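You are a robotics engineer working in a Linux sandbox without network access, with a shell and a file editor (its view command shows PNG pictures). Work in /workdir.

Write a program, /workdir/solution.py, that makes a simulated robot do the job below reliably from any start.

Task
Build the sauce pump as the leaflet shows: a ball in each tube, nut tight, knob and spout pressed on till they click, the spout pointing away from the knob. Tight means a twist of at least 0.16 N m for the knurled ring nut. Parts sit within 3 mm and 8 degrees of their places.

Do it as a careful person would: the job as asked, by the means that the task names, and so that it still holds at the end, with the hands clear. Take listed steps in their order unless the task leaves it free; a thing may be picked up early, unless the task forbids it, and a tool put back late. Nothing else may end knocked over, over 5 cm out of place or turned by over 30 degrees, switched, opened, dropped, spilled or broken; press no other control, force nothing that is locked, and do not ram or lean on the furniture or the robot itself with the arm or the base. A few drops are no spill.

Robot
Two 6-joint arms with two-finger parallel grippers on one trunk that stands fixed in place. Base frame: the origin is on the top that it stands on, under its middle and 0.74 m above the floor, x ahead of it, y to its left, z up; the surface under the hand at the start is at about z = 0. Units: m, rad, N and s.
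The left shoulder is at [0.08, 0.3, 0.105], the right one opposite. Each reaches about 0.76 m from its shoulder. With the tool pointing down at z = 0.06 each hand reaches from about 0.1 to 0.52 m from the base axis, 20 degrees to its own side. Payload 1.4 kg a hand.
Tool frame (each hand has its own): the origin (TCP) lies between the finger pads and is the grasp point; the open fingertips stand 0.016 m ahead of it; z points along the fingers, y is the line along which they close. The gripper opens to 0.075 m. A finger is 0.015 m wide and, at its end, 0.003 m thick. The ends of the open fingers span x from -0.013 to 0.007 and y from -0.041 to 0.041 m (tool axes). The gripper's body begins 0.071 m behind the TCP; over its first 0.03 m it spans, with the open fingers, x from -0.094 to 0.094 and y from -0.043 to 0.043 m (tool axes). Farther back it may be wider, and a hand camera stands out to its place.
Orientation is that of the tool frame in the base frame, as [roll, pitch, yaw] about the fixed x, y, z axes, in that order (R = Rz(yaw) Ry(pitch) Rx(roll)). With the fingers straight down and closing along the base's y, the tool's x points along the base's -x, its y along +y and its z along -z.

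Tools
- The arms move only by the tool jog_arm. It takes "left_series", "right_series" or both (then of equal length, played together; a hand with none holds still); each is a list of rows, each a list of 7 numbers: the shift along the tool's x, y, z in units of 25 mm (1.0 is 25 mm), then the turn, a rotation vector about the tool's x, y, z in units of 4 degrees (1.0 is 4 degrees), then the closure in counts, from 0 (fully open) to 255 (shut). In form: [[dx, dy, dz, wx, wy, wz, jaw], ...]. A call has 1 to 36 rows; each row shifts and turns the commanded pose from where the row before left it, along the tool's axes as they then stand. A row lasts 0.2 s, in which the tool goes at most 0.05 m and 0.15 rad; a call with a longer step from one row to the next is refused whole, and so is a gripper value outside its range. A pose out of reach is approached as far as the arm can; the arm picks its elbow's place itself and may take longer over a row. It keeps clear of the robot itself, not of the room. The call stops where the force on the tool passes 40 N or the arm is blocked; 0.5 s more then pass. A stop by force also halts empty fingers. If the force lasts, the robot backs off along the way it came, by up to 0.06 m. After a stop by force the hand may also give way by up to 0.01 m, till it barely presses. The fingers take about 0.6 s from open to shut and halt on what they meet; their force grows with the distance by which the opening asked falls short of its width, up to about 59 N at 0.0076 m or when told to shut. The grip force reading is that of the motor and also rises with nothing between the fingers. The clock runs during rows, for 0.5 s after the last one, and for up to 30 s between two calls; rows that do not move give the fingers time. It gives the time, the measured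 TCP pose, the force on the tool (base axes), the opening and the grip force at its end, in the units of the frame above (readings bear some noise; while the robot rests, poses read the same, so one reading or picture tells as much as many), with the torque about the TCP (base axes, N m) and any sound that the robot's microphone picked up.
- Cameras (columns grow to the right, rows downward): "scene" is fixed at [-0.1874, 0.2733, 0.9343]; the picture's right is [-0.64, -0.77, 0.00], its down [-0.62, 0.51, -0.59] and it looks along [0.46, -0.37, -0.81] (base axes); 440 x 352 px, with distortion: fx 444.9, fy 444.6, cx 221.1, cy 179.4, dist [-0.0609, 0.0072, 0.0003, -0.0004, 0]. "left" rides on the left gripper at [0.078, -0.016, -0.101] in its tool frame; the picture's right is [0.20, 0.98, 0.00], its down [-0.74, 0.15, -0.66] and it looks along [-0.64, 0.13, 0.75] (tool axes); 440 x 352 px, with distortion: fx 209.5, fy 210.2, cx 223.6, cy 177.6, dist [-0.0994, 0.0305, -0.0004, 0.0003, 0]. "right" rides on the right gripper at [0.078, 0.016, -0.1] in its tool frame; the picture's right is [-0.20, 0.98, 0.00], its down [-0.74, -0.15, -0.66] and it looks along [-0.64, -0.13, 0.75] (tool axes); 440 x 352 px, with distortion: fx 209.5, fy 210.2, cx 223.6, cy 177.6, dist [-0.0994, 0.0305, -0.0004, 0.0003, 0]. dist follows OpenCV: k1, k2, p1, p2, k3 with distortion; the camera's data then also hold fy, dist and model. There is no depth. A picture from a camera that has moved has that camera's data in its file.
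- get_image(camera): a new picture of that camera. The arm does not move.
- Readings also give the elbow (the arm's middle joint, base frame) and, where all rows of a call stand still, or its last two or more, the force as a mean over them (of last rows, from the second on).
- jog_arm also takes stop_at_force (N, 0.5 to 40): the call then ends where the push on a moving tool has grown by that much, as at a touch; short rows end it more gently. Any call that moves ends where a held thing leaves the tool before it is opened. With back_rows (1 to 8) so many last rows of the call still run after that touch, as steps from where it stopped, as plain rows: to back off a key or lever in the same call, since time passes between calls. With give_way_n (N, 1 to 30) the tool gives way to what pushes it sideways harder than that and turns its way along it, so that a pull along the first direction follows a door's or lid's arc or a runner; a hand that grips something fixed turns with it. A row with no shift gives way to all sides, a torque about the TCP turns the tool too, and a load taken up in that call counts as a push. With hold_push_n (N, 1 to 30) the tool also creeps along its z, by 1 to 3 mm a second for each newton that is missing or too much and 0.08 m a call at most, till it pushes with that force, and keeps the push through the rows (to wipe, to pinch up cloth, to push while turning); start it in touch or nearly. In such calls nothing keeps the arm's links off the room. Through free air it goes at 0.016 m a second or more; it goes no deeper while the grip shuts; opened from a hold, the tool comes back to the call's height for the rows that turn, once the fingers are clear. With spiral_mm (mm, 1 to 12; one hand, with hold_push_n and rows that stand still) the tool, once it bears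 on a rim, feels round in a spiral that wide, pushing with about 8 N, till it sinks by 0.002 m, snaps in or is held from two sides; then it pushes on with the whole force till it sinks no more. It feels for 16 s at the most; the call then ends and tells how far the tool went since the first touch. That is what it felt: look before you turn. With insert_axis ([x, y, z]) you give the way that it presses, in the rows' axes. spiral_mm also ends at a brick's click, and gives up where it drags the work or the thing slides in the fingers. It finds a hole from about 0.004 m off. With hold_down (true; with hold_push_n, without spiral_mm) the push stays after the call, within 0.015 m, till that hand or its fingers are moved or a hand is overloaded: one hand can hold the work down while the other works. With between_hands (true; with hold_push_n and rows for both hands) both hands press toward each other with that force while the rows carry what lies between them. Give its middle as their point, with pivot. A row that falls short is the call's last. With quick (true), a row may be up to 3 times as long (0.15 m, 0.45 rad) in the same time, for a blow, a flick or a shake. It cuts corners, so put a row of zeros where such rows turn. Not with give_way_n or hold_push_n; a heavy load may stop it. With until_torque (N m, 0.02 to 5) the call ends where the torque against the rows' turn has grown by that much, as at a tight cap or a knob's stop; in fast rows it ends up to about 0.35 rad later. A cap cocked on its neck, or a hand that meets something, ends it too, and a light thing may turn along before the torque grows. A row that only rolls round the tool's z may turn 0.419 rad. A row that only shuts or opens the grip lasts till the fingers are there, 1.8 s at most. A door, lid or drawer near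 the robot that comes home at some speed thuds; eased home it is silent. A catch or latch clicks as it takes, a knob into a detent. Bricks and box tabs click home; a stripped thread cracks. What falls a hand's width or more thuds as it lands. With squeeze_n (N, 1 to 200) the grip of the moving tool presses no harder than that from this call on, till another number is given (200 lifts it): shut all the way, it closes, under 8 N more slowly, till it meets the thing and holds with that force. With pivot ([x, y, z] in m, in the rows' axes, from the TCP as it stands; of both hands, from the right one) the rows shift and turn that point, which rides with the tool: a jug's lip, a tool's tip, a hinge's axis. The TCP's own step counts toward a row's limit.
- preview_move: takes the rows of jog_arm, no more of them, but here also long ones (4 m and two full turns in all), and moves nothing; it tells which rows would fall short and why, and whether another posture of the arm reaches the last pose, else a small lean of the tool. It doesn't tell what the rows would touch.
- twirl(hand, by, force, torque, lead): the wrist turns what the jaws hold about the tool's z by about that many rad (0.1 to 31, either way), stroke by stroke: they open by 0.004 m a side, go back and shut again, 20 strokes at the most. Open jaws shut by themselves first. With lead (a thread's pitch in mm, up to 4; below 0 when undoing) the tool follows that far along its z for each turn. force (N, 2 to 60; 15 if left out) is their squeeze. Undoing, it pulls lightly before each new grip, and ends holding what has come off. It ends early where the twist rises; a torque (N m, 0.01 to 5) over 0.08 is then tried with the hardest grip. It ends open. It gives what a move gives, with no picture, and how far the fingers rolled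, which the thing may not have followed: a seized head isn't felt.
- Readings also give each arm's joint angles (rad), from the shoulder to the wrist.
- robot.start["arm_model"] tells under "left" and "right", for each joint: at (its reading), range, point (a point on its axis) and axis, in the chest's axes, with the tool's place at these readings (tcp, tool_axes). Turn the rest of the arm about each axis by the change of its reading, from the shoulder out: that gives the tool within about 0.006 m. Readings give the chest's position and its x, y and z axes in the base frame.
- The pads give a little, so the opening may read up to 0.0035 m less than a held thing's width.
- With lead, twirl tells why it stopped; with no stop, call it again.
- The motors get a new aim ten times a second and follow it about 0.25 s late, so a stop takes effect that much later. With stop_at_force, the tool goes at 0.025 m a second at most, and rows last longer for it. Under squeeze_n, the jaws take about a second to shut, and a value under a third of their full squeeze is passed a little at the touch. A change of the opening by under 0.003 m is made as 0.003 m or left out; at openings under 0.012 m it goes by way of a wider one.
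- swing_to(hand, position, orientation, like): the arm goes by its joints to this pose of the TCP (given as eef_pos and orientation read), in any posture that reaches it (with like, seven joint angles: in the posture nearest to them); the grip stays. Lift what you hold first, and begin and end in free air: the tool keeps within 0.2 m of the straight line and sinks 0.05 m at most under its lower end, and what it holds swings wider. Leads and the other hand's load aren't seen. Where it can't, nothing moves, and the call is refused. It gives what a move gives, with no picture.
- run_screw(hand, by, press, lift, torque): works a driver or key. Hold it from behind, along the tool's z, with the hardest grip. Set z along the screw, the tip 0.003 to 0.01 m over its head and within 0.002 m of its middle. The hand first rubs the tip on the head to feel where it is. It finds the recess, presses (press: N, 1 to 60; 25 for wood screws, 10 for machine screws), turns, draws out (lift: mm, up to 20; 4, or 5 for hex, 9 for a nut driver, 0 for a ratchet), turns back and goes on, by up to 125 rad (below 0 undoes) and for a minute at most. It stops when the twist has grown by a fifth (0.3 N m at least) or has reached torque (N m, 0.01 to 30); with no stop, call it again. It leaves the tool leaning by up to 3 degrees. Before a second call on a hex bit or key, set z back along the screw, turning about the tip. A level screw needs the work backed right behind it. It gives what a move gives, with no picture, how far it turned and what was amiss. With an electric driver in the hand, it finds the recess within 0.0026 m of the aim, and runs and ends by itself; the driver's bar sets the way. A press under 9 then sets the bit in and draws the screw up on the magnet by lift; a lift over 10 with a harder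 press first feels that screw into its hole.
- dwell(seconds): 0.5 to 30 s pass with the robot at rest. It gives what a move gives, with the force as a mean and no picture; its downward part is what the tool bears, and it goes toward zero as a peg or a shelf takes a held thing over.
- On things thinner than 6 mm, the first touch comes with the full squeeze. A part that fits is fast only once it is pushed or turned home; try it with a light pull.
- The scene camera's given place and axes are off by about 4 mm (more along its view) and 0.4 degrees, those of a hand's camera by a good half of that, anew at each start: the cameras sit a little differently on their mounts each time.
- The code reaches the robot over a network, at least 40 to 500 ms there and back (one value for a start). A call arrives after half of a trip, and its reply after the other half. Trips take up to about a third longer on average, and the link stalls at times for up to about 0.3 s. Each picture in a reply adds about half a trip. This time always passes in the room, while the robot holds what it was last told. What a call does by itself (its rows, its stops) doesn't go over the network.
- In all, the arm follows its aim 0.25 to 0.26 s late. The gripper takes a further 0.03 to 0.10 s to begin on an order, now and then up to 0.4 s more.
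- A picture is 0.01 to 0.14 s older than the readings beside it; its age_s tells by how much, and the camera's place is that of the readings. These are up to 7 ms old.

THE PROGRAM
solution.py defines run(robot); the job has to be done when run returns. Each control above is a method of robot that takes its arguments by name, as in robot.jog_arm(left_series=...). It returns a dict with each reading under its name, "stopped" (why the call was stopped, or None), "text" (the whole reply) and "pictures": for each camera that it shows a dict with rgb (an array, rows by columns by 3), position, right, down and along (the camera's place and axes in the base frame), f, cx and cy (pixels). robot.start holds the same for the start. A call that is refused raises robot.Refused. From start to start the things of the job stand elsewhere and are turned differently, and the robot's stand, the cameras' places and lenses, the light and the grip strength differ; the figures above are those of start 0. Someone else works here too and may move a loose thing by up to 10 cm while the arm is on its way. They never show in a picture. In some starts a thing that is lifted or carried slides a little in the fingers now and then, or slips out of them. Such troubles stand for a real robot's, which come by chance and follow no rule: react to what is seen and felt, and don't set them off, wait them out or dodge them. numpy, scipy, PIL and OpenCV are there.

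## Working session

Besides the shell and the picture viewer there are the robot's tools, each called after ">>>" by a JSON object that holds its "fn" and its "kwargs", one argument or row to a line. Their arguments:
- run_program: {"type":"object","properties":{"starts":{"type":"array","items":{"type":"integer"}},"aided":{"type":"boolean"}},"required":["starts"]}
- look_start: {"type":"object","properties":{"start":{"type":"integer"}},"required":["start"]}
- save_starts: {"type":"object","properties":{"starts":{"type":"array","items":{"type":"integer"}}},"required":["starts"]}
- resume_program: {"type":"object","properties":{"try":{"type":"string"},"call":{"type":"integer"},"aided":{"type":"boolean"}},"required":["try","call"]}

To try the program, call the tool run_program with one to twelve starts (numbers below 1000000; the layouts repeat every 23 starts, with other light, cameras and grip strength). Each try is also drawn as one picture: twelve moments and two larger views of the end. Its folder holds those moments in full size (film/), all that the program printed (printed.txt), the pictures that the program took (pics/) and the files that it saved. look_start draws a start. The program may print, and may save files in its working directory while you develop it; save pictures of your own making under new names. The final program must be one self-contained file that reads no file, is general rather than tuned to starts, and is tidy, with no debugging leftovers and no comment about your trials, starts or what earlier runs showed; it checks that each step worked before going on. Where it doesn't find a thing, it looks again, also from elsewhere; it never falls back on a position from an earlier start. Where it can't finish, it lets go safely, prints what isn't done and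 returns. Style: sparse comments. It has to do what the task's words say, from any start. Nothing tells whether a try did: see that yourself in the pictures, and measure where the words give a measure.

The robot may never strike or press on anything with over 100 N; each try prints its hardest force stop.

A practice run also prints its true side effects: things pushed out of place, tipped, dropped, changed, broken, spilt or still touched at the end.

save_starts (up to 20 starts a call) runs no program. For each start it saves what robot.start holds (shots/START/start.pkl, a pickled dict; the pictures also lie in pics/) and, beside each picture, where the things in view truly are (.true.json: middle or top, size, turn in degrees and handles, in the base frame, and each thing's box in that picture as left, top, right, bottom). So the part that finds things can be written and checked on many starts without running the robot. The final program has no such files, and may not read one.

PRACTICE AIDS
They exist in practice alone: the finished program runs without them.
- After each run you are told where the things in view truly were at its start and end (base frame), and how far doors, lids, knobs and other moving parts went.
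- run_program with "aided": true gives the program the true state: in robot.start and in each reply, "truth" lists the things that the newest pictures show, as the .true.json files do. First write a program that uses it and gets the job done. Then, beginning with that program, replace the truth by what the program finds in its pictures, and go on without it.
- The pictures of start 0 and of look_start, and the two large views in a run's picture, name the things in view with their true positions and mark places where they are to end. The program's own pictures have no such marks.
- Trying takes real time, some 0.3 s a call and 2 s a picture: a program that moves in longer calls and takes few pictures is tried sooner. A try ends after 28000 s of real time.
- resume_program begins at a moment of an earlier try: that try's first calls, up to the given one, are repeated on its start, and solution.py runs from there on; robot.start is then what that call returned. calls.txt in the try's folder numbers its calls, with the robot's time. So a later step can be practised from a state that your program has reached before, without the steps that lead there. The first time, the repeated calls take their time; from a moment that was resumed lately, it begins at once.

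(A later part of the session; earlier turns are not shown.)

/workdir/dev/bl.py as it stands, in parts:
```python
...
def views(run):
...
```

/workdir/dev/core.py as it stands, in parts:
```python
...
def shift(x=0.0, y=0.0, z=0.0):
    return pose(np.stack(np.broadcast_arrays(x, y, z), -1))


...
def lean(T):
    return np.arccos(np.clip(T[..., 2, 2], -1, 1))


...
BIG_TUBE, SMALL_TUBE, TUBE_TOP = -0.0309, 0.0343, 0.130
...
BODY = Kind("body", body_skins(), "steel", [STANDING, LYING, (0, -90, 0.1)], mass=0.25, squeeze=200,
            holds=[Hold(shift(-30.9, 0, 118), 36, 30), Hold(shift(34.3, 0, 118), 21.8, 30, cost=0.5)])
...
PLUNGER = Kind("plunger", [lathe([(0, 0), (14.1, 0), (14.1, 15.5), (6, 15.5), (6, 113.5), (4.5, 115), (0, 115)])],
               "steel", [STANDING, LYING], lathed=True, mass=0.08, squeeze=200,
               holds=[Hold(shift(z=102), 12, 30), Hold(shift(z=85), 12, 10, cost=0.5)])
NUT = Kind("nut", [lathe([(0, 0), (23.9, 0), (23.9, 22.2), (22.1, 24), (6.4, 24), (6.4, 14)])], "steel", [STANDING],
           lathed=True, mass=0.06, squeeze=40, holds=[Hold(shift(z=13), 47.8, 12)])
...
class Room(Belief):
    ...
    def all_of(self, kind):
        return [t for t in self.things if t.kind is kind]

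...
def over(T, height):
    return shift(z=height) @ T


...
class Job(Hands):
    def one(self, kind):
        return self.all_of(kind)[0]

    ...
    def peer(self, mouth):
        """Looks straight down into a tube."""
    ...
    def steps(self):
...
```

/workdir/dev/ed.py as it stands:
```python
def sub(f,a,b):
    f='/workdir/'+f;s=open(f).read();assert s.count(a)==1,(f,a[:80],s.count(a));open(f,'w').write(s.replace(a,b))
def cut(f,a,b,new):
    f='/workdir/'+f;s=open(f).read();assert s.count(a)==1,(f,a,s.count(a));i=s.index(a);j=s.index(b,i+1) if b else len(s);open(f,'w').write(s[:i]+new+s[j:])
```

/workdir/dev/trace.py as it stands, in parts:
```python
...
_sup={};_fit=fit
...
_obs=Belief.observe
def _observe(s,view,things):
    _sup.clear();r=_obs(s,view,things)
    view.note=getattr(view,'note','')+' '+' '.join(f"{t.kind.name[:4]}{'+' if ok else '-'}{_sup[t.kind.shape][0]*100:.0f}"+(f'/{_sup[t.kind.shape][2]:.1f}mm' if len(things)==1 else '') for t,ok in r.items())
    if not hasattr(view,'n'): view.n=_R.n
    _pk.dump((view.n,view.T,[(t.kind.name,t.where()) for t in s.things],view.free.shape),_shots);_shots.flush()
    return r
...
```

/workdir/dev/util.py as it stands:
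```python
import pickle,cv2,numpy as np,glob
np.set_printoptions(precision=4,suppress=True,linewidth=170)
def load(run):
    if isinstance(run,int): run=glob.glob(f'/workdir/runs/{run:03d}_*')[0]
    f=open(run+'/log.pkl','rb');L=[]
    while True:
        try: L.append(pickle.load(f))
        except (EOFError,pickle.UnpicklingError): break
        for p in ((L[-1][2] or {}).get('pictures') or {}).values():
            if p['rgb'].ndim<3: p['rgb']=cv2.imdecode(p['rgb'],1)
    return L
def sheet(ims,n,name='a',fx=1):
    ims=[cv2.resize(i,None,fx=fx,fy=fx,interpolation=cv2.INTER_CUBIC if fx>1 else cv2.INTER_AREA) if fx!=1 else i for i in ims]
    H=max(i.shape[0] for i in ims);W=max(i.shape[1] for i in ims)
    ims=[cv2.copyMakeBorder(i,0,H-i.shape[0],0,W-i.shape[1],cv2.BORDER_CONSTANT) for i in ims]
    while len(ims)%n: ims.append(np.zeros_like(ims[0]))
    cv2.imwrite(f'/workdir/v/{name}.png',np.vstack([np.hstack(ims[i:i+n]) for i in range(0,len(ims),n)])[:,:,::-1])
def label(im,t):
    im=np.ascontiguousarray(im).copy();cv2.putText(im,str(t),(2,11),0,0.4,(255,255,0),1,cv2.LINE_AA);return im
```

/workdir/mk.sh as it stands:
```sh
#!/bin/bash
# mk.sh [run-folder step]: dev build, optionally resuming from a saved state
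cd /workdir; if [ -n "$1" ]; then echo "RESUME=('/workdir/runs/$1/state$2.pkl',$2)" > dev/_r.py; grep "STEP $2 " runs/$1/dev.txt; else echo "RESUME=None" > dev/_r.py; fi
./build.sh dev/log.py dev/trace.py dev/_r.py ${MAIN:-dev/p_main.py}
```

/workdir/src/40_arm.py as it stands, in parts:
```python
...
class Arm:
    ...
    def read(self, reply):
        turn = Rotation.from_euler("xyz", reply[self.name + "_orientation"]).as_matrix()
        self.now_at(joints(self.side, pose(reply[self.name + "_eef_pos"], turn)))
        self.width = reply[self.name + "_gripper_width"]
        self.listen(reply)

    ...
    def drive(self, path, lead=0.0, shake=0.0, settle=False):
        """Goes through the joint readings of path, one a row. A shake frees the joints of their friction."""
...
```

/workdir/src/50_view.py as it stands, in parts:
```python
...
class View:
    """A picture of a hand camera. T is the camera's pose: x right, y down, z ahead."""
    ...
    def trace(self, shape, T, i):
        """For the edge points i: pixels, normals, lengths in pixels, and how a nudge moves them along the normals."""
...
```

```bash
cd /workdir && cat dev/p_main.py dev/pl.py dev/trace.py dev/log.py dev/lg.sh; ls runs
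```

```text
def run(robot):
    job=start_dev(robot,RESUME[0] if RESUME else None)
    try:
        for k,(name,step) in enumerate(job.steps()):
            if RESUME and k<RESUME[1]: continue
            dump(job,f'state{k}.pkl');say('==== STEP',k,name)
            for attempt in range(6):
                try:
                    job.recover();step();break
                except Trouble as e:
                    say('TROUBLE',e);dump(job,f'trouble{_R.n}.pkl')
                    if k==0 or attempt==5: raise
            say('truth',truth_line())
            if k==0: say('things',[t.kind.name+_nm(t.T) for t in job.things])
        dump(job,f'state{k+1}.pkl');say('==== STEP',k+1,'end')
    except Exception as e:
        dump(job,'fail.pkl');say(''.join(_tb.format_exc().splitlines(True)[-(1 if isinstance(e,Trouble) else 9):]));print('failed',name,repr(e))
    print('cpu',round(_time.process_time()),'calls',_R.n)
"""offline dry run of the job with the truth in place of pictures"""
from rp import *
from fake import Fake
import sys,time,traceback
class J(Job):
    def look(s,arm,focus=None): s.views.append(None);return True
    def sight(s,arm,t): return True
    def grip(s,arm,thing,G,hold):
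        arm.jaw=255*(1-hold.width/OPEN);arm.width=hold.width;thing.lay,thing.hand,thing.hold,thing.contact,arm.held=thing.T,arm,hold,np.zeros(3),thing;thing.T=inv(G)
    def has_hold(s,arm): return True
    def height(s,*a): return 0
    def touch_up(s,arm,thing,goal,tol): arm.drive(arm.line(goal()))
    def plan(s,thing,seat):
        r=Job.plan(s,thing,seat)
        if thing.hand is None: s.note.append(f"{r[0].name[0]}{180-np.degrees(lean(r[4].poses()[r[5]]@r[1])):.0f}"+('' if r[4] is seat else '~'))
        return r
def setup(n):
    j=J(Fake(n));j.rim=ConvexHull([[-.05,-.8],[.75,-.8],[.75,.55],[-.05,.55]]).equations;j.note=[]
    for a in j.arms: a.usable=True;a.errors[:]=0;a.sag=lambda q:0;a.drive=(lambda a:lambda path,*x,**k:(setattr(a,'goal',np.atleast_2d(path)[-1]),setattr(a,'q',a.goal)))(a);a.set_jaw=(lambda a:lambda o,s=None:(setattr(a,'width',o),setattr(a,'jaw',255*(1-o/OPEN))))(a);a.aim_known=True
    tr=alltruth(n)
    try: tr=tr+[o for o in pickle.load(open('/workdir/dev/extra.pkl','rb'))[n%23] if not any(p['name']==o['name'] and size(np.subtract(p['centre'],o['centre']))<.004 for p in tr)]
    except Exception: pass
    for o in tr:
        k=KINDS.get(o['name'])
        if k is None: continue
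        T=tpose(o)
        if k is BALL: T=shift(*o['centre'][:2],.01*(o['centre'][2]>.012))
        elif o['tilt']>3:
            R=about(2,np.radians(o['yaw']))@about(*((1,np.radians(o['tilt'])) if k is not SPOUT or o['tilt']<60 else (0,np.radians(o['tilt']))))
            T=shift(*(o['centre']-put(R,k.shape.middle)))@R;T=over(T,max(0,-put(T,k.corners)[:,2].min()))
        j.add(k,T,resting(.001))
    if not j.all_of(LEAFLET): j.add(LEAFLET,shift(.637,-.093)@about(2,np.radians(-75)),resting(.001))
    return j
if __name__=='__main__':
  for n in map(int,sys.argv[1:]):
    j=setup(n);t0=time.time();out=[]
    for step in j.steps()[1:]:
        j.note=[]
        try: step()
        except Trouble as e:
            j.note.append('!'+str(e)[4:])
            for a in j.arms:
                if a.held: j.things.remove(a.held);a.held=None
                a.goal=a.q=j.stance(a,0);a.parked=True
        except (ValueError,IndexError) as e: j.note.append('?'+(str(e)[:30] if 'empty' not in str(e) else ''))
        if step.__name__=='plunger' and j.all_of(PLUNGER): j.one(PLUNGER).T=j.one(BODY).T@shift(BIG_TUBE,0,.075)
        out.append(step.__name__[:3]+':'+','.join(j.note))
    print(n,' '.join(out),round(time.time()-t0),flush=True)

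_out=None;_R=None;_depth=[0]
def say(*a):
    global _out
    if _out is None: _out=open('dev.txt','w')
    print(f'{_R.n:4d} {_R.t:6.1f} {_time.process_time():5.1f}',' '*_depth[0],*a,file=_out,flush=True)
def _nm(o):
    if isinstance(o,Thing): return o.kind.name
    if isinstance(o,(Kind,Arm)): return o.name
    if isinstance(o,(float,np.floating)): return f'{o:.3f}'
    if isinstance(o,(int,bool,np.bool_,np.integer,str)) or o is None: return str(o)
    if isinstance(o,tuple): return '('+' '.join(map(_nm,o))+')'
    if isinstance(o,np.ndarray) and o.shape==(4,4): return f'T{(o[:3,3]*1000).round(1)}l{np.degrees(lean(o)):.0f}y{np.degrees(yaw(o)):.0f}'
    if isinstance(o,Seat): return 'seat' if o.base else 'spare'
    return '.'
def _wrap(cls,name,after=None,enter=False):
    f=getattr(cls,name)
    def g(s,*a,**k):
        if enter: say('>',name,*map(_nm,a))
        _depth[0]+=1
        try: r=f(s,*a,**k)
        except Trouble as e:
            _depth[0]-=1
            if not getattr(e,'told',0): say('!!',name,e);e.told=1
            raise
        _depth[0]-=1
        if not enter or r is not None: say(name,*map(_nm,a),'=',_nm(r),*(after(s,r,*a) if after else ()))
        return r
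    setattr(cls,name,g)
_sup={};_fit=fit
def fit(items,S):
    r=_fit(items,S)
    for it,x,s,l in zip(items,r[0],r[3],r[4]): _sup[it[1]]=(s,l,size(x[:3])*1000,r[5])
    return r
_obs=Belief.observe
def _observe(s,view,things):
    _sup.clear();r=_obs(s,view,things)
    view.note=getattr(view,'note','')+' '+' '.join(f"{t.kind.name[:4]}{'+' if ok else '-'}{_sup[t.kind.shape][0]*100:.0f}"+(f'/{_sup[t.kind.shape][2]:.1f}mm' if len(things)==1 else '') for t,ok in r.items())
    if not hasattr(view,'n'): view.n=_R.n
    _pk.dump((view.n,view.T,[(t.kind.name,t.where()) for t in s.things],view.free.shape),_shots);_shots.flush()
    return r
Belief.observe=_observe
_wrap(Scout,'look',lambda s,r,*a:[s.views[-1].note,*(['held',_nm(a[0].held.T)] if a[0].held else [])])
_wrap(Scout,'best_guess');_wrap(Belief,'calibrate',lambda s,r,V:[round(sum(v.found for v in V)),sum(v.found>0 for v in V),len(V)]);_wrap(Hands,'plan',lambda s,r,*a:[_nm(r[1])])
_wrap(Arm,'reach',lambda s,r,T,*a:['miss',(gap(s.tool(),T)[:3]*1000).round(1),'bias',(s.bias*1000).round()])
_wrap(Arm,'set_jaw',lambda s,r,*a:['w',round(s.width*1000,1)])
_wrap(Hands,'height');_wrap(Hands,'stroke');_wrap(Hands,'round_grip',lambda s,r,*a:[_nm(r[1][0]),len(r[1])] if r[0] else []);_wrap(Hands,'swivel');_wrap(Job,'peer',enter=True);_wrap(Scout,'look_over',enter=True)
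for _n in ('locate','pick','lower','sink','release','press'):
    if hasattr(Hands,_n): _wrap(Hands,_n,enter=True)
_read=Arm.read
def _rd(s,reply):
    _read(s,reply)
    if _R and (reply.get('stopped') or any(w in reply['text'].lower() for w in ('sound','click','thud','hear','crack'))): say('TEXT',reply.get('stopped'),[l for l in reply['text'].splitlines() if l.startswith('heard')])
Arm.read=_rd
def start_dev(robot,resume=None):
    global _R,_shots
    _R=Logged(robot);_shots=open('shots.pkl','wb')
    return Job(_R) if resume is None else undump(resume,_R)
def truth_line():
    return ' | '.join(f"{KINDS[o['name']].name} {o['centre'][:2]} {o['foot_top_z']} y{o['yaw']:.0f} t{o['tilt']}" for o in getattr(_R,'last',[]) if o['name'] in KINDS and o['foot_top_z'][1]>.012 and KINDS[o['name']] not in(LEAFLET,BOARD) and any(size(np.subtract(o['centre'],p['centre'])[:2])<.08 for p in _R.last if p['name']=='sauce crock'))

import pickle as _pk, time as _time, traceback as _tb, os as _os
np.set_printoptions(precision=3,suppress=True,linewidth=200)
class Logged:
    def __init__(s,robot):
        s.r=robot; s.start=robot.start; s.Refused=robot.Refused; s.f=open('log.pkl','wb'); s.n=0; s.t=0; s.truth={}; s.put('start',{},robot.start)
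    def put(s,n,a,r):
        s.t=r.get('time',s.t)
        if r.get('pictures') and r.get('truth') is not None: s.last=r['truth']
        r=dict(r); r['pictures']={k:{**p,'rgb':cv2.imencode('.png',np.asarray(p['rgb'],np.uint8)[:(400 if k=='scene' else ROWS)])[1]} for k,p in (r.get('pictures') or {}).items()}
        _pk.dump((n,a,r),s.f); s.f.flush()
    def __getattr__(s,n):
        def f(**a):
            r=getattr(s.r,n)(**a); s.n+=1; s.put(n,a,r); return r
        return f
KINDS={'sauce crock':CROCK,'pump body':BODY,'plunger':PLUNGER,'pump lid':LID,'knurled ring nut':NUT,'portion collar':COLLAR,'pump knob':KNOB,'valve ball':BALL,'parts board':BOARD,'leaflet':LEAFLET,'pump spring':SPRING,'pump spout':SPOUT}
def tpose(o): return shift(*o['centre'][:2],o['foot_top_z'][0])@about(2,np.radians(o['yaw']))
def _named():
    D={k:v for k,v in globals().items() if isinstance(v,(type,Kind,Shape))}
    for k,v in list(D.items()):
        if isinstance(v,Kind):
            D[k+'.shape']=v.shape
            for i,h in enumerate(v.holds): D[f'{k}.h{i}']=h
    for k in ('FINGERS','STOUT_FINGERS'):
        for i,h in enumerate(globals()[k]): D[f'{k}{i}']=h
    return D
def dump(job,path):
    ids={id(v):k for k,v in _named().items() if not(isinstance(v,type) and v.__module__!=Kind.__module__)};ids[id(job.robot)]='robot'
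    class P(_pk.Pickler):
        def persistent_id(s,o): return ids.get(id(o))
    views,job.views=job.views,job.views[-2:]
    with open(path,'wb') as f: P(f).dump(job)
    job.views=views
def undump(path,robot):
    D=_named();D['robot']=robot
    class U(_pk.Unpickler):
        def persistent_load(s,k): return D[k]
    return U(open(path,'rb')).load()
#!/bin/bash
# lg.sh run [from-pattern] [width]
awk -v p="${2:-STEP 1}" '$0~p{f=1} f' /workdir/runs/$1/dev.txt | sed -E 's/ +/ /g; s/ = None//; s/\[ /[/g; s/ \]/]/g' | cut -d' ' -f2,5- | cut -c1-${3:-150}
002_start1
004_start0
005_start0
006_start0
007_start0
008_start23
009_start0
009_start1
009_start3
009_start4
010_start0
012_start0
012_start3
012_start5
013_start0
013_start1
013_start10
013_start11
013_start2
013_start3
013_start4
013_start5
013_start6
013_start7
013_start8
013_start9
014_start0
014_start1
014_start3
014_start5
015_start0
015_start1
015_start3
015_start5
016_start1
016_start3
016_start4
016_start5
017_start1
018_start1
019_start1
```

```bash
cd /workdir && cat src/40_arm.py src/60_belief.py
```

```text
# ---------------------------------------------------------------- the arms

LINKS = np.array([0.02, 0.264, 0.245, 0.06, 0.074, 0.1663, 0.044])
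LOW = np.array([-2.583, -1.535, 0.035, -1.535, 0.035, -2.059])
HIGH = np.array([3.019, 2.059, 3.054, 1.535, 3.106, 2.059])
STIFFNESS = np.array([80.0, 80, 80, 10, 10, 10])
FRICTION = np.array([5, 6, 9, -7, -6.5, 6.5]) / 1000  # as lag in rad; the signs make a shake cancel at the tool
SHAKE = np.geomspace(3.5, 1.5, 7) * (-1) ** np.arange(7)
SWEEP = np.array([0.4, 0.45, 0.4, 0.25, 0.2, 0.1])  # roughly how far the hand goes per rad of each joint
OPEN = 0.075

# How far the true arm may be from its readings. The last two change as it moves.
DOUBTS = dict(zero=[0.01, 0.015, 0.02, 0.06, 0.025, 0.035], flex=[0.002, 0.003, 0.01], play=[0.002] * 3 + [0.005] * 3,
              links=[0.0015] * 7, base=[0.02] * 3 + [0.015] * 3, mount=[0.002] * 3 + [0.003] * 3,
              drift=[0.002] * 3 + [0.003] * 3, slack=[0.001] * 3 + [0.003] * 3)
DOUBT = np.concatenate(list(DOUBTS.values()))
SLOT = {name: slice(end - len(v), end)
        for (name, v), end in zip(DOUBTS.items(), np.cumsum([len(v) for v in DOUBTS.values()]))}

# Sections of a finger from its root to its tip: z, back and front x, thickness, gap to the pad's plane.
FINGER = np.array([[-66, -50, 13, 20, 3], [-55, -41, 7.8, 23.3, 3.5], [-18, -30.5, 7.8, 7.7, 0], [16, -7, 5.2, 2.3, 0]])


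def finger_rings(swell):
    rings = capped([np.array([[f + swell, g, z], [f + swell, t + swell, z], [b - swell, min(t, 8) + swell, z],
                              [b - swell, 0, z]]) + [0, 0, swell] for z, b, f, t, g in FINGER])
    return rings, (rings * [1, -1, 1])[:, ::-1]


def finger_balls():
    balls = []
    for z in (14.5, 11, 7, 3, -1, -6, -11, -17, -24, -32, -41, -51, -60):
        back, front, thick = (np.interp(z, FINGER[:, 0], FINGER[:, k]) for k in (1, 2, 3))
        r = max(thick / 2, 1.5)
        back = min(back, -11)
        balls += [(x, r, z, r) for x in np.linspace(back + r, front - r, int((front - back) / (2 * r + 1)) + 1)]
    return np.array(balls) / 1000


FINGER_RINGS, FINGER_BALLS = finger_rings(0), finger_balls()
FINGERS, STOUT_FINGERS = ([Shape([rings]) for rings in finger_rings(swell)] for swell in (0, 1.2))
PALM = Shape([block((-94, -45, -104), (4, 45, -66)), block((-78, -34, -205), (-10, 34, -104)),
              block((4, -32, -125), (94, 32, -88))])
PALM_BALLS = np.array([(x, y, z, 9) for x, y, z in grid(np.linspace(-87, -1, 6), np.linspace(-36, 36, 5), [-77, -95])
                       if z > -80 or abs(y) > 30 or abs(x + 44) > 40]
                      + [(-44, 0, z, 37) for z in (-120, -145, -170)]
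                      + [(x, 0, -118, 12) for x in (5, 25, 45, 65)]) / 1000
LIMB = Shape([block((-36, -36, -30), (36, 36, 290))])


def chain(side, q, links=LINKS):
    """The frames of upper arm, forearm, wrist and tool at the joint angles q."""
    q, L = np.moveaxis(q, -1, 0), np.moveaxis(links, -1, 0)
    upper = shift(0.06, 0.3 * side, 0.105) @ about(2, -side * q[0]) @ shift(L[0]) @ about(1, q[1])
    fore = upper @ shift(z=L[1]) @ about(1, q[2])
    wrist = fore @ shift(-L[3], 0, L[2]) @ about(1, q[3])
    hand = wrist @ shift(z=L[4]) @ about(0, -side * (q[4] - np.pi / 2)) @ about(2, -side * q[5])
    return upper, fore, wrist, hand @ shift(L[6], 0, L[5])


def joints(side, T):
    """The joint angles at which the tool reads T; nan where it is out of reach."""
    w = put(T, np.array([-LINKS[6], 0, -LINKS[5]])) - [0.06, 0.3 * side, 0.105]
    heading = np.arctan2(w[..., 1], w[..., 0])
    M = about(2, -heading) @ T
    pitch = (np.arctan2(M[..., 0, 2], M[..., 2, 2]) + np.pi / 4) % (2 * np.pi) - np.pi / 4
    swing = -np.arcsin(np.clip(M[..., 1, 2], -1, 1))
    roll = yaw(about(0, -swing) @ about(1, -pitch) @ M)
    x, h = size(w[..., :2]) - LINKS[0] - LINKS[4] * np.sin(pitch), w[..., 2] - LINKS[4] * np.cos(pitch)
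    a, b = LINKS[1], np.hypot(LINKS[2], LINKS[3])
    bend = (x * x + h * h - a * a - b * b) / (2 * a * b)
    bend = np.arccos(np.where(abs(bend) < 1, bend, np.nan))
    q2 = np.arctan2(x, h) - np.arctan2(b * np.sin(bend), a + b * np.cos(bend))
    q3 = bend + np.arctan2(LINKS[3], LINKS[2])
    return np.stack([-side * heading, q2, q3, pitch - q2 - q3, np.pi / 2 - side * swing, -side * roll], -1)


def leeway(q):
    """How far the joints are from their stops, from a straight elbow and from a folded wrist."""
    room = np.minimum(q - LOW - [0, 0, 0.45, 0, 0.3, 0], HIGH - q - [0, 0, 0.2, 0, 0.3, 0]).min(-1)
    return np.nan_to_num(room, nan=-1.0)


def weight_torques(q):
    wrist = 1.5 * np.sin(q[..., 1:4].sum(-1)) * np.sin(q[..., 4])
    fore = q[..., 1] + q[..., 2]
    elbow = wrist + 4.6 * np.sin(fore) - 1.1 * np.cos(fore)
    return np.stack([elbow + 8 * np.sin(q[..., 1]), elbow, wrist], -1)


def seen_pose(picture):
    axes = np.c_[picture["right"], picture["down"], picture["along"]]
    return pose(picture["position"], Rotation.from_matrix(axes).as_matrix())


class Arm:
    """One arm: its calibration, and a drive that makes up for the friction and softness of its joints."""

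    def __init__(self, robot, name):
        self.robot, self.name, self.side = robot, name, 1.0 if name == "left" else -1.0
        self.errors = np.zeros(len(DOUBT))
        self.way, self.bias, self.travelled = np.zeros(6), np.zeros(6), np.zeros(6)
        self.held, self.jaw, self.heard, self.q = None, 0.0, "", None
        self.read(robot.start)
        self.goal = self.aim = self.q
        self.trail = []
        self.aim_known, self.usable, self.parked, self.first_view = False, False, False, None
        self.mount = inv(chain(self.side, self.q)[3]) @ seen_pose(robot.start["pictures"][name])

    def read(self, reply):
        turn = Rotation.from_euler("xyz", reply[self.name + "_orientation"]).as_matrix()
        self.now_at(joints(self.side, pose(reply[self.name + "_eef_pos"], turn)))
        self.width = reply[self.name + "_gripper_width"]
        self.listen(reply)

    def listen(self, reply):
        self.heard += " ".join(line for line in reply["text"].splitlines() if line.startswith("heard"))

    def now_at(self, q):
        if self.q is not None:
            self.travelled += abs(q - self.q)
            self.way = np.clip(self.way + (q - self.q) / 0.005, -1, 1)
        self.q = q

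    def frames(self, q, errors=None, way=0.0):
        e = self.errors if errors is None else errors
        true = q + e[..., SLOT["zero"]] + e[..., SLOT["drift"]] + e[..., SLOT["slack"]] + e[..., SLOT["play"]] * way
        true[..., 1:4] += e[..., SLOT["flex"]] * weight_torques(q)
        foot = shift(0.06, 0.3 * self.side)
        base = nudge(foot, e[..., SLOT["base"]]) @ inv(foot)
        return [base @ T for T in chain(self.side, true, LINKS + e[..., SLOT["links"]])]

    def tool(self, errors=None):
        return self.frames(self.q, errors, self.way)[3]

    def eye(self, errors=None):
        """The camera in the tool frame."""
        return nudge(self.mount, (self.errors if errors is None else errors)[..., SLOT["mount"]])

    def solve(self, T, exact=True, way=0.0):
        """The joint readings at which the tool truly is at T."""
        foot = shift(0.06, 0.3 * self.side)
        rough = foot @ inv(nudge(foot, self.errors[SLOT["base"]]))
        want = joints(self.side, rough @ T)
        q = want - self.errors[SLOT["zero"]]
        for _ in range(2 * exact):
            q = q + want - joints(self.side, rough @ self.frames(q, way=way)[3])
        return q

    def balls(self, q, opening):
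        """Spheres that cover the arm at the joint readings q: centres, radii and how many belong to the fingers."""
        upper, fore, wrist, tool = self.frames(q)
        finger = FINGER_BALLS + [0, opening / 2, 0, 0]
        hand = np.vstack([finger, finger * [1, -1, 1, 1], PALM_BALLS, [*put(self.mount, -0.009 * UP), 0.021]])
        along = np.linspace(0, 1, 7)[:, None]
        groups = [(tool, hand), (wrist, np.array([[0, 0, 0, 0.04], [0, 0, 0.04, 0.036], [0.045, 0, 0.074, 0.04]])),
                  (fore, along * [0, 0, 0.21, 0] + [-0.055, 0, 0.02, 0.038]),
                  (upper, along * [0, 0, 0.264, 0] + [0, 0, 0, 0.048])]
        centres = np.concatenate([put(T, b[:, :3]) for T, b in groups], -2)
        return centres, np.concatenate([b[:, 3] for _, b in groups]), 2 * len(finger)

    def opening(self):
        return OPEN * (1 - self.jaw / 255)

    def load(self):
        return None if self.held is None else put(self.held.T, self.held.kind.hull)

    def fingers(self, shapes=FINGERS):
        return [(shape, shift(y=sign * self.width / 2)) for shape, sign in zip(shapes, (1, -1))]

    def solids(self):
        upper, fore, _, tool = self.frames(self.q, way=self.way)
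        return ([(shape, tool @ T) for shape, T in self.fingers(STOUT_FINGERS)]
                + [(PALM, tool), (LIMB, upper), (LIMB, fore @ shift(-0.055))])

    def effort(self, q, force, point):
        """How far the joints' aims must lead for a force at a point of the tool frame."""
        P = put(chain(self.side, q[..., None, :] + np.vstack([np.zeros(6), np.eye(6) * 1e-5]))[3], point)
        return ((P[..., 1:, :] - P[..., :1, :]) * np.asarray(force)[..., None, :]).sum(-1) / 1e-5 / STIFFNESS

    def sag(self, q):
        if self.held is None:
            return self.bias
        kind = self.held.kind
        return self.bias + self.effort(q, UP * 9.8 * kind.mass, put(self.held.T, kind.shape.middle))

    def synchronise(self):
        """Learns the commanded pose by naming one. Only in free air."""
        T = chain(self.side, self.q + self.sag(self.q))[3]
        self.read(self.robot.swing_to(hand=self.name, position=T[:3, 3].tolist(),
                                      orientation=Rotation.from_matrix(T[:3, :3]).as_euler("xyz").tolist()))
        self.aim, self.goal, self.aim_known = joints(self.side, T), self.q, True

    def send(self, aims, **options):
        aims = np.vstack([self.aim, np.clip(aims, LOW + 0.005, HIGH - 0.005)])
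        T = chain(self.side, aims)[3]
        step = gap(T[:-1], T[1:])
        pieces = np.maximum(size(step[:, :3]) / 0.046, size(step[:, 3:]) / 0.14).astype(int) + 1
        aims = np.vstack([aims[:1]] + [np.linspace(a, b, n + 1)[1:] for a, b, n in zip(aims, aims[1:], pieces)])
        T = chain(self.side, aims)[3]
        rows = gap(np.eye(4), inv(T[:-1]) @ T[1:]) / np.repeat([0.025, np.radians(4)], 3)
        rows = np.c_[rows, np.full(len(rows), self.jaw)]
        for first in range(0, len(rows), 36):
            reply = self.robot.jog_arm(**{self.name + "_series": rows[first:first + 36].tolist()}, **options)
            self.read(reply)
            if reply["stopped"]:
                self.goal = self.aim = self.q
                self.aim_known = False
                raise Trouble(f"the {self.name} arm {reply['stopped']}")
        self.aim = aims[-1]

    def drive(self, path, lead=0.0, shake=0.0, settle=False):
        """Goes through the joint readings of path, one a row. A shake frees the joints of their friction."""
        path = np.atleast_2d(path)
        if shake:
            extra = np.outer((-1) ** np.arange(len(path)), FRICTION) * shake
        else:
            extra = np.clip(np.diff(path, axis=0, prepend=self.goal[None]) / 0.001, -1, 1) * abs(FRICTION)
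        aims = path + self.sag(path) + lead
        end = aims[-1] + np.outer(np.r_[SHAKE, 0] if settle else [0], FRICTION)
        self.goal = path[-1]
        self.trail.append(path)
        self.send(np.vstack([aims + extra, end if settle or shake else aims[-1] + extra[-1]]))
        if settle or shake:
            self.way = self.way / 2
            self.travelled += 0.005

    def line(self, T, step=0.012, start=None):
        """The joint readings that take the tool straight to T."""
        start = self.frames(self.goal)[3] if start is None else start
        x = gap(start, T)
        n = int(max(size(x[:3]), size(x[3:]) * 0.15) / step) + 1
        path = self.solve(nudge(start, np.linspace(0, 1, n + 1)[1:, None] * x))
        if (leeway(path) < -0.02).any():
            raise Trouble(f"the {self.name} arm does not reach")
        return path

    def reach(self, T, tolerance=0.001, step=0.012):
        """Goes straight to T, in free air, and makes up for what the joints fall short."""
        self.drive(self.line(T, step), settle=True)
        for _ in range(3):
            short = self.solve(T, way=self.way) - self.q
            if size(gap(self.tool(), T)[:3]) < tolerance:
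                break
            if size(gap(self.frames(self.q)[3], self.frames(self.q + self.bias + short)[3])[:3]) > 0.02:
                raise Trouble(f"the {self.name} hand meets something")
            self.bias = self.bias + 0.7 * short
            self.drive(self.goal, settle=True)

    def retrace(self):
        """Backs out to where the last long move ended."""
        if not self.aim_known:
            self.synchronise()
        if self.trail:
            path = np.vstack(self.trail)[::-1]
            path = path[np.flatnonzero(size((path - path[0]) * SWEEP) < 0.004)[-1]:]
            self.bias = self.bias / 2
            self.drive(np.vstack([path[:-1:2], path[-1]]))
        self.trail = []

    def set_jaw(self, opening, squeeze=None):
        self.jaw = float(np.clip(255 * (1 - opening / OPEN), 0, 255))
        self.send(np.tile(self.aim, (1 if squeeze is None else 2, 1)), **({"squeeze_n": squeeze} if squeeze else {}))


# ---------------------------------------------------------------- what is known

def doubt(T, spans, point=None):
    """The covariance of a nudge of T, from spans along and about the axes through a point."""
    G = np.eye(6) if point is None else lever(T[:3, 3] - point)
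    return G @ np.diag(np.square(spans)) @ G.T


def resting(across, turn=0.0):
    return [across, across, 0.0002, 0.002, 0.002, turn]


class Belief:
    """A Kalman filter over the errors of both arms and the poses of all things."""

    def __init__(self, robot):
        self.robot, self.things = robot, []
        self.arms = [Arm(robot, "left"), Arm(robot, "right")]
        self.slots = {arm: np.arange(len(DOUBT)) + k * len(DOUBT) for k, arm in enumerate(self.arms)}
        self.P = np.diag(np.tile(DOUBT, 2) ** 2)
        for arm in self.arms:
            self.update(self.arm_slopes(arm)[0][:3], np.eye(3) / 0.005 ** 2, np.zeros(3))
        self.unlearned = self.P.copy()

    def other(self, arm):
        return self.arms[arm is self.arms[0]]

    def add(self, kind, T, spans):
        thing = Thing(kind, T)
        self.slots[thing] = np.arange(6) + len(self.P)
        self.P = np.pad(self.P, (0, 6))
        self.things.append(thing)
        self.reset(thing, T, spans)
        return thing

    def reset(self, thing, T, spans, point=None):
        i = self.slots[thing]
        thing.T, self.P[i], self.P[:, i] = T, 0, 0
        self.P[np.ix_(i, i)] = doubt(T, spans, point)

    def loosen(self, things, spans, point=None):
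        """Allows for the things having moved as one."""
        point = things[0].T[:3, 3] if point is None else point
        i = np.concatenate([self.slots[t] for t in things])
        G = np.vstack([lever(t.T[:3, 3] - point) for t in things])
        self.P[np.ix_(i, i)] += G @ np.diag(np.square(spans)) @ G.T

    def age(self, arm):
        """The errors that go with an arm's posture fade as it moves."""
        for name, far in (("drift", size(arm.travelled) / 0.8), ("slack", arm.travelled / 0.006)):
            i, keep = self.slots[arm][SLOT[name]], np.exp(-far) * np.ones(6)
            arm.errors[SLOT[name]] *= keep
            self.P[i] *= keep[:, None]
            self.P[:, i] *= keep
            self.P[i, i] += (1 - keep ** 2) * DOUBT[SLOT[name]] ** 2
        arm.travelled = np.zeros(6)

    def arm_slopes(self, arm):
        """How the state nudges an arm's tool and its camera."""
        errors = arm.errors + np.vstack([np.zeros(len(DOUBT)), np.eye(len(DOUBT)) * 1e-5])
        tool = arm.tool(errors)
        slopes = np.zeros((2, 6, len(self.P)))
        for A, T in zip(slopes, (tool, tool @ arm.eye(errors))):
            A[:, self.slots[arm]] = gap(T[0], T[1:]).T / 1e-5
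        return slopes

    def slopes(self, thing):
        A = np.zeros((6, len(self.P)))
        if thing.hand is None:
            A[:, self.slots[thing]] = np.eye(6)
            return A
        R = thing.hand.tool()[:3, :3]
        A[:, self.slots[thing]] = np.kron(np.eye(2), R)
        return A + lever(R @ thing.T[:3, 3]) @ self.arm_slopes(thing.hand)[0]

    def update(self, A, H, g):
        cross = self.P @ A.T
        gain = cross @ np.linalg.inv(np.eye(len(A)) + H @ A @ cross)
        self.P -= gain @ H @ cross.T
        self.P = (self.P + self.P.T) / 2
        x = gain @ g
        for arm in self.arms:
            arm.errors += x[self.slots[arm]]
        for thing in self.things:
            thing.T = nudge(thing.T, x[self.slots[thing]])

    def photograph(self, arm):
        reply = self.robot.get_image(camera=arm.name)
        picture = reply["pictures"][arm.name]
        arm.listen(reply)
        arm.now_at(joints(arm.side, seen_pose(picture) @ inv(arm.mount)))
        for each in self.arms:
            self.age(each)
        return View(picture, arm, self.other(arm).solids())

    def unlearn(self):
        self.P = np.pad(self.unlearned, (0, len(self.P) - len(self.unlearned)))
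        for arm in self.arms:
            arm.errors = np.zeros(len(DOUBT))
            if arm.usable:
                self.sight_fingers(arm.first_view)

    def sight_fingers(self, view):
        """Finds from the fingers' outlines how the camera sits on its mount."""
        arm, camera = view.arm, view.T
        pair = Shape([put(shift(y=T[1, 3] * 1000), rings) for rings, (_, T) in zip(FINGER_RINGS, view.fingers)])
        pair.sharp[:] = False
        view.T, view.free, others, view.others = arm.eye(), np.ones_like(view.free), view.others, []
        view.free[ROWS - 16:] = False
        A = np.zeros((6, len(self.P)))
        A[:, self.slots[arm][SLOT["mount"]]] = -lever(-view.T[:3, 3])
        _, H, g, support, _, _ = fit([(view, pair, np.eye(4), [])], A @ self.P @ A.T)
        if support[0] > 0.3:
            self.update(A, H[0], g[0])
        view.T, view.others = camera, others
        view.mask_fingers()

    def observe(self, view, things, sure=False):
        """Measures things in the arm's present view. Tells which are there and which are plainly not.

        If they are sure to be there, it searches harder and takes the best fit.
        """
        arm, solids = view.arm, {t: (t.kind.shape, t.where()) for t in self.things}
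        view.T, view.found = arm.tool() @ arm.eye(), 0.0
        things = [t for t in things if view.sees(view.project(put(t.where(), t.kind.hull))).mean() > 0.1
                  and size(t.where()[:3, 3] - view.T[:3, 3]) < 0.25 + 12 * t.kind.shape.radius]
        if not things:
            return {}
        camera = self.arm_slopes(arm)[1]
        A = np.array([self.slopes(t) - lever(t.where()[:3, 3] - view.T[:3, 3]) @ camera for t in things])
        items = [(view, *solids[t], [solids[other] for other in solids if other is not t]) for t in things]
        fits = [fit(items, np.vstack(A) @ self.P @ np.vstack(A).T) for _ in range(5 if sure else 1)]
        _, H, g, support, length, blur = max(fits, key=lambda each: (each[3] - 0.15) @ each[4])
        good = (support > [t.kind.least for t in things]) & (length > 20)
        if blur > 5 and not sure and (support * length)[good].sum() < 0.35 * length.sum() + 7 * blur:
            good[:] = False
        if good.any():
            self.update(np.vstack(A[good]), block_diag(*H[good]), g[good].ravel())
            view.T, view.found = arm.tool() @ arm.eye(), (support ** 2 * length)[good].sum()
        verdicts = {}
        for thing, ok, share, shown in zip(things, good, support, length):
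            far = size(put(thing.where(), thing.kind.shape.middle) - view.T[:3, 3])
            plain = shown > min(650 * thing.kind.shape.radius / far, 200) and far < 0.28 + 2 * thing.kind.shape.radius
            if ok or (plain and share < 0.5 * thing.kind.least):
                verdicts[thing] = bool(ok)
        return verdicts

    def review(self, views):
        """Measures all things in earlier views. Returns those that showed."""
        shown = set()
        for view in views:
            arm = view.arm
            now = arm.q, arm.way
            arm.now_at(view.q)
            arm.way = view.way
            self.age(arm)
            shown |= {thing for thing, there in self.observe(view, self.things).items() if there}
            arm.now_at(now[0])
            arm.way = now[1]
        return shown

    def calibrate(self, views):
        """Fits the arms and the standing things anew to the views, in several orders, and keeps the best outcome."""
        outcomes, poses = [], [t.T for t in self.things]
        shown = np.array([sum(v.sees(v.project(put(t.T, t.kind.hull))).mean() for t in self.things) for v in views])
        for attempt in range(4):
            self.unlearn()
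            for thing, T in zip(self.things, poses):
                self.reset(thing, T, resting(0.02, 0.07 * (not thing.kind.lathed)))
            order = [views[i] for i in np.argsort(-shown * RANDOM.uniform(1 - 0.3 * attempt, 1, len(views)))]
            self.review(order)
            self.review([view for view in order if not view.found] + order[:4])
            outcomes.append((sum(v.found for v in views), self.P, [a.errors for a in self.arms], [t.T for t in self.things]))
        _, self.P, errors, poses = max(outcomes, key=lambda outcome: outcome[0])
        for arm, each in zip(self.arms, errors):
            arm.errors = each
        for thing, T in zip(self.things, poses):
            thing.T = T
        self.review(views)
```

```bash
cd /workdir && cat src/70_room.py; cat dev/rp.py dev/fake.py | head -70
```

```text
# ---------------------------------------------------------------- moving about

POLE = np.array([[0, 0, 0.01, 0.062], [0, 0, 0.05, 0.045]]
                + [[0.015 - 0.3 * z, 0, z, 0.028] for z in np.arange(0.08, 0.66, 0.03)])
TALLEST = 0.135


class Room(Belief):
    """Plans moves that keep clear of the things, the furniture and the robot."""

    def all_of(self, kind):
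        return [t for t in self.things if t.kind is kind]

    def before_wall(self, P):
        """How far the points are in front of the leaflet's prop, behind which nothing is known."""
        room = np.ones(P.shape[:-1])
        for leaflet in self.all_of(LEAFLET):
            room = 0.09 - (P - leaflet.T[:3, 3]) @ leaflet.T[:3, 1]
        return room

    def ground(self, P):
        height = np.zeros(P.shape[:-1])
        for board in self.all_of(BOARD):
            height += 0.01 * (abs((P - board.T[:3, 3]) @ board.T[:3, :2]) < [0.127, 0.072]).all(-1)
        return height

    def obstacles(self, arm, skip=(), parked=False):
        """A function that gives the clearance of the arm and its load at rows of joint readings."""
        points = [put(t.T, t.kind.points) for t in self.things if t.hand is None and t not in skip]
        tree = cKDTree(np.vstack(points + [[[0, 0, -1]]]), balanced_tree=False)
        other = self.other(arm)
        robot = [POLE] + [[[0.06, 0.3 * a.side, z, 0.05] for z in (0.02, 0.06)] for a in self.arms]
        if not (parked and other.usable):
            centres, radii, fingers = other.balls(other.q, other.width)
            robot.append(np.c_[centres, np.maximum(radii, 0.01)][np.r_[:fingers:9, fingers:len(radii)]])
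        robot = np.vstack(robot)
        robot_tree = cKDTree(robot[:, :3])

        def clearance(q, opening=None, load=None, floor=0.0, tips=0.0):
            """floor: a height to stay above. tips: how much nearer to the ground the fingers may come."""
            centres, radii, fingers = arm.balls(q, max(arm.width, arm.opening()) if opening is None else opening)
            is_finger = np.arange(len(radii)) < fingers
            radii = radii + 0.004 * ~is_finger
            shoulder = size(centres[:, -7:] - centres[:, [-18]]).min(1) - 0.08
            height = centres[..., 2] - np.maximum(self.ground(centres) - tips * is_finger, np.c_[floor] - tips)
            if load is not None:
                carried = put(arm.frames(q)[3], load)
                centres, radii = np.concatenate([carried, centres], 1), np.r_[np.full(len(load), 0.002), radii]
                height = np.c_[carried[..., 2] - 0.5 * np.c_[floor], height]
            room = np.minimum(tree.query(centres, distance_upper_bound=0.08)[0], self.before_wall(centres))
            far, i = robot_tree.query(centres[:, :-7], 2, distance_upper_bound=0.13)
            far = (far - np.r_[robot[:, 3], 0][i]).min(2) - 0.008
            room[:, :-7] = np.minimum(room[:, :-7], np.minimum(far, height[:, :-7]))
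            return np.minimum((room - radii).min(1), shoulder)

        return clearance

    def route(self, arm, goal, margin=0.018):
        """The corners of a short free way through random postures. Away from its ends it stays above all parts."""
        clearance, load = self.obstacles(arm), arm.load()
        nodes = ends = np.array([arm.goal, goal])
        at_ends, end_points = clearance(ends, load=load) - 0.002, arm.frames(ends)[3][:, :3, 3]
        lowest = put(arm.frames(ends)[3], np.zeros((1, 3)) if load is None else load)[..., 2].min(1)

        def free(q):
            need = np.minimum((at_ends + 0.15 * size((q[:, None] - ends) * SWEEP)).min(1), margin)
            away = size((arm.frames(q)[3][:, None, :3, 3] - end_points)[..., :2])
            floor = np.clip((lowest - 0.1 + 1.2 * away).min(1), 0, TALLEST - 0.01)
            reachable = leeway(q) > min(0.02, leeway(ends).min() - 0.01)
            return (clearance(q, load=load, floor=floor) >= need) & reachable

        tested = {}
        for stray in (0, 0.12, 0.25, 0.45, 0.8):
            mix = np.clip(RANDOM.uniform(-0.3, 1.3, (90, 1)), 0, 1)
            q = ends[0] + mix * (ends[1] - ends[0]) + stray * RANDOM.normal([0, -0.9, 0, 0, 0, 0], 0.7, (90, 6))
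            if not stray:
                q = (ends[:, None] - np.outer([0.12, 0.25, 0.4], [0, 1, 0, -0.2, 0, 0])).reshape(-1, 6)
            nodes = np.vstack([nodes, q[free(q)][:35]])
            cost = size((nodes[:, None] - nodes) * SWEEP) + 0.03
            for (a, b), ok in tested.items():
                cost[a, b] = cost[b, a] = cost[a, b] * ok
            for _ in range(70):
                before, way = dijkstra(cost, indices=0, return_predecessors=True)[1], [1]
                if before[1] < 0:
                    break
                while way[0]:
                    way.insert(0, before[way[0]])
                for a, b in zip(way, way[1:]):
                    if (a, b) not in tested:
                        tested[a, b] = free(np.linspace(nodes[a], nodes[b], int(cost[a, b] / 0.012) + 2)).all()
                    if not tested[a, b]:
                        cost[a, b] = cost[b, a] = 0
                        break
                else:
                    return nodes[way]
        raise Trouble(f"the {arm.name} arm finds no free way")

    def travel(self, arm, goal, settle=False):
        if not arm.aim_known:
            arm.synchronise()
        corners, path = self.route(arm, goal), []
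        speed = 1.0 if arm.held is None else 0.7
        for a, b in zip(corners, corners[1:]):
            rows = int(max(size((b - a) * SWEEP) / 0.05, size(b - a) / 0.15) / speed) + 1
            t = np.linspace(0, 1, rows + 2)[1:]
            path.append(a + np.outer(t - np.sin(2 * np.pi * t) / 14, b - a))
        arm.parked, arm.bias = False, arm.bias / 2
        arm.trail = []
        try:
            arm.drive(np.vstack(path), settle=settle)
        finally:
            arm.trail = [arm.goal[None]]

    def park(self, arm):
        if arm.usable and not arm.parked:
            q = np.array([self.stance(arm, heading) for heading in (-0.4, 0, 0.4, 0.8)])
            self.travel(arm, q[self.first_clear(arm, q, 0.03) or 0])
            arm.parked = True

    def outlooks(self, arm, targets, near, far, n=1500):
        """Random joint readings that put one of the targets into the clear part of the picture, and the cameras."""
        targets = targets[RANDOM.integers(len(targets), size=n)]
        heading = np.arctan2(targets[:, 1] - 0.3 * arm.side, targets[:, 0] - 0.06)
        a = RANDOM.uniform([-0.7, 1.6, -1, -2], [0.7, 3.3, 1, 2], (n, 4)).T
        camera = about(2, heading + a[0]) @ about(1, a[1]) @ about(0, a[2]) @ about(2, a[3]) @ arm.eye()
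        spot = unit(RANDOM.uniform([-0.3, -0.6, 1], [0.3, -0.35, 1], (n, 3))) * RANDOM.uniform(near, far, (n, 1))
        camera[:, :3, 3] = targets - (camera[:, :3, :3] @ spot[..., None])[..., 0]
        q = arm.solve(camera @ inv(arm.eye()), exact=False)
        good = leeway(q) > 0.06
        return q[good], camera[good]

    def first_clear(self, arm, q, margin, floor=0.0):
        """The index of the first of the joint readings that has this margin, with the other arm parked."""
        clearance = self.obstacles(arm, parked=True)
        for first in range(0, min(len(q), 200), 20):
            good = np.flatnonzero(clearance(q[first:first + 20], load=arm.load(), floor=floor) > margin)
            if len(good):
                return first + good[0]
        return None

    def stance(self, arm, heading, tilt=0.45, reach=0.2, height=0.25):
        """A posture with the hand drawn in over the arm's foot; a positive heading is toward the middle."""
        T = shift(0.06, 0.3 * arm.side) @ about(2, -arm.side * heading) @ shift(reach, 0, height) @ about(1, np.pi - tilt)
        return joints(arm.side, T)


"""offline replay helpers"""
from util import *
import core as C, json
from core import *
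exec(open('/workdir/dev/log.py').read())
class Stub:
    def __init__(s,L): s.start=L[0][2]; s.next=None
    def get_image(s,camera): return s.next
def alltruth(n):
    D={}
    for f in glob.glob(f'/workdir/shots/{n%23}/pics/*.true.json'):
        t=json.load(open(f))
        for o in (t if isinstance(t,list) else t['things']): D[(o['name'],tuple(o['centre']))]=o
    return list(D.values())
def logtruth(L):
    D={}
    for n,a,r in L:
        for o in r.get('truth') or []:
            k=o['name']
            if k in KINDS and not any(p['name']==k and size(np.subtract(p['centre'],o['centre']))<.004 for p in D.values()): D[len(D)]=o
    return list(D.values())
def replay(L,room,upto=None):
    for i,(n,a,r) in enumerate(L[:upto]):
        if n=='get_image' and a['camera']!='scene':
            room.robot.next=r
            v=room.photograph(room.arms[a['camera']=='right']); v.i=i
            yield v
        elif n in('jog_arm','swing_to'):
            for arm in room.arms:
                if arm.name+'_series' in a or a.get('hand')==arm.name: arm.read(r)
def overlay(v,things,fx=2,col=(255,0,255),T=None):
    im=cv2.resize(v.rgb,None,fx=fx,fy=fx,interpolation=cv2.INTER_CUBIC)
    sol=[(t.kind.shape,t.where()) if hasattr(t,'kind') else t for t in things]
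    for k,(sh,T) in enumerate(sol):
        i=v.visible_edges(sh,T,[s for j,s in enumerate(sol) if j!=k])
        P=put(T,sh.P[i]);uv=v.project(P);uv=uv[v.sees(uv)]
        for u in ((uv+.5)*fx-.5).round().astype(int):
            if 0<=u[1]<im.shape[0] and 0<=u[0]<im.shape[1]: im[u[1],u[0]]=col
    return im
ORD=[CROCK,BOARD,LEAFLET,KNOB,BODY,LID,NUT,COLLAR,PLUNGER,SPRING,SPOUT,BALL]
def calibrated(path):
    L=load(path);room=Room(Stub(L));tr=logtruth(L)
    for o in tr:
        if o['tilt']<3 and KINDS[o['name']] not in (SPRING,BALL): room.add(KINDS[o['name']],tpose(o),resting(.0005,.006))
    V=[]
    for v in replay(L,room):
        if not any(w.arm is v.arm for w in V): room.sight_fingers(v)
        v.res=room.observe(v,room.things)
        V.append(v)
    return room,V,tr
"""kinematic stand-in for the robot, to catch errors before a real run"""
from util import *
import core as C, json
from scipy.spatial.transform import Rotation as Ro
class Fake:
    class Refused(Exception): pass
    def __init__(s,n):
        s.start=pickle.load(open(f'/workdir/shots/{n}/start.pkl','rb'));s.t=0;s.w={}
        D=[]
        for f in glob.glob(f'/workdir/shots/{n}/pics/*.true.json'):
            t=json.load(open(f));D+=t if isinstance(t,list) else t['things']
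        s.start['truth']=s.truth=D;s.T={};s.M={}
        for h in ('left','right'):
            s.T[h]=C.pose(s.start[h+'_eef_pos'],Ro.from_euler('xyz',s.start[h+'_orientation']).as_matrix());s.M[h]=C.inv(s.T[h])@C.seen_pose(s.start['pictures'][h]);s.w[h]=.075
    def rep(s):
        r=dict(stopped=None,text='',time=s.t,pictures={})
        for h,T in s.T.items(): r.update({h+'_eef_pos':T[:3,3].tolist(),h+'_orientation':Ro.from_matrix(T[:3,:3]).as_euler('xyz').tolist(),h+'_gripper_width':s.w[h]})
        return r
    def swing_to(s,hand,position,orientation): s.T[hand]=C.pose(position,Ro.from_euler('xyz',orientation).as_matrix());s.t+=1;return s.rep()
    def jog_arm(s,**k):
```

```bash
cd /workdir && export OMP_NUM_THREADS=1 OPENBLAS_NUM_THREADS=1 && PYTHONPATH=dev python - <<'E'
from ed import *
import re
s=open('dev/trace.py').read()
s=s.replace("def _observe(s,view,things):\n    _sup.clear();r=_obs(s,view,things)","def _observe(s,view,things,sure=False):\n    _sup.clear();r=_obs(s,view,things,sure)")
open('dev/trace.py','w').write(s)
s=open('dev/pl.py').read()
s=s.replace("    def has_hold(s,arm)","""    def peer(s,m):
        n=len(s.views);Job.peer(s,m);s.note.append('p' if len(s.views)>n else 'NOPEER')
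    def hush(s): s.arms[0].heard=''
    def press(s,arm): s.arms[0].heard='snap'
    def stroke(s,arm,path):
        s.ns=getattr(s,'ns',0)+1;arm.drive(path)
        if s.ns==2: s.one(NUT).T=over(s.one(NUT).T,-.009)
        return s.ns>1,len(path)-1
    def round_grip(s,thing,c,w,turns):
        arm,G=Job.round_grip(s,thing,c,w,turns);s.note.append(f"R{np.degrees(turns[-1]):.0f}"+(f"{arm.name[0]}{180-np.degrees(lean(G[0])):.0f}" if arm else 'x'));return arm,G
    def has_hold(s,arm)""")
s=s.replace("(setattr(a,'width',o),","(setattr(a,'width',o if s is None else .046),")
s=s.replace("for step in j.steps()[1:]:","for name,step in j.steps()[1:]:")
s=s.replace("""        if step.__name__=='plunger' and j.all_of(PLUNGER): j.one(PLUNGER).T=j.one(BODY).T@shift(BIG_TUBE,0,.075)
        out.append(step.__name__[:3]+':'+','.join(j.note))""","""        out.append(name[:3]+':'+','.join(j.note))""")
s=s.replace("s.views.append(None);return True","s.views.append(None);return True")
open('dev/pl.py','w').write(s)
E
./mk.sh && cd dev && time python pl.py 1 3
```

```text
Traceback (most recent call last):
  File "/workdir/dev/pl.py", line 49, in <module>
    try: step()
         ~~~~^^
  File "/workdir/dev/core.py", line 2069, in first_ball
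    self.drop_in(BALL, BIG_TUBE, TUBE_TOP)
    ~~~~~~~~~~~~^^^^^^^^^^^^^^^^^^^^^^^^^^
  File "/workdir/dev/core.py", line 2066, in drop_in
    self.peer(put(self.one(BODY).T, np.array([x, 0, TUBE_TOP])))
    ~~~~~~~~~^^^^^^^^^^^^^^^^^^^^^^^^^^^^^^^^^^^^^^^^^^^^^^^^^^^
  File "/workdir/dev/pl.py", line 11, in peer
    n=len(s.views);Job.peer(s,m);s.note.append('p' if len(s.views)>n else 'NOPEER')
                   ~~~~~~~~^^^^^
  File "/workdir/dev/core.py", line 2048, in peer
    uv = arm.first_view.lens(put(inv(cameras), mouth))
         ^^^^^^^^^^^^^^^^^^^
AttributeError: 'NoneType' object has no attribute 'lens'

real	0m5.848s
user	0m5.636s
sys	0m0.106s
```

```bash
cd /workdir/dev && export OMP_NUM_THREADS=1 OPENBLAS_NUM_THREADS=1 && python - <<'E'
s=open('pl.py').read()
s=s.replace("for a in j.arms: a.usable=True;","for a in j.arms: a.first_view=View(j.robot.start['pictures'][a.name],a,[]);a.usable=True;")
open('pl.py','w').write(s)
E
time python pl.py 1 3
```

```text
1 bod:l30 bal:r8,p bal:? spr:r15,p plu:l30 lid:l10~,r25 nut:l30 nut:R-90r6 fir:r22 sec:r22 kno:r30 kno:R0r24 spo:r60 spo:R50r24 han: 31
3 bod:r30 bal:r15,p bal:? spr:r22,p plu:r30 lid:l35 nut:r30 nut:R-90r12 fir:r22 sec:r22 kno:r30 kno:R0r24 spo:r22 spo:R130l60 han: 39
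real	1m10.615s
user	1m10.258s
sys	0m0.244s
```

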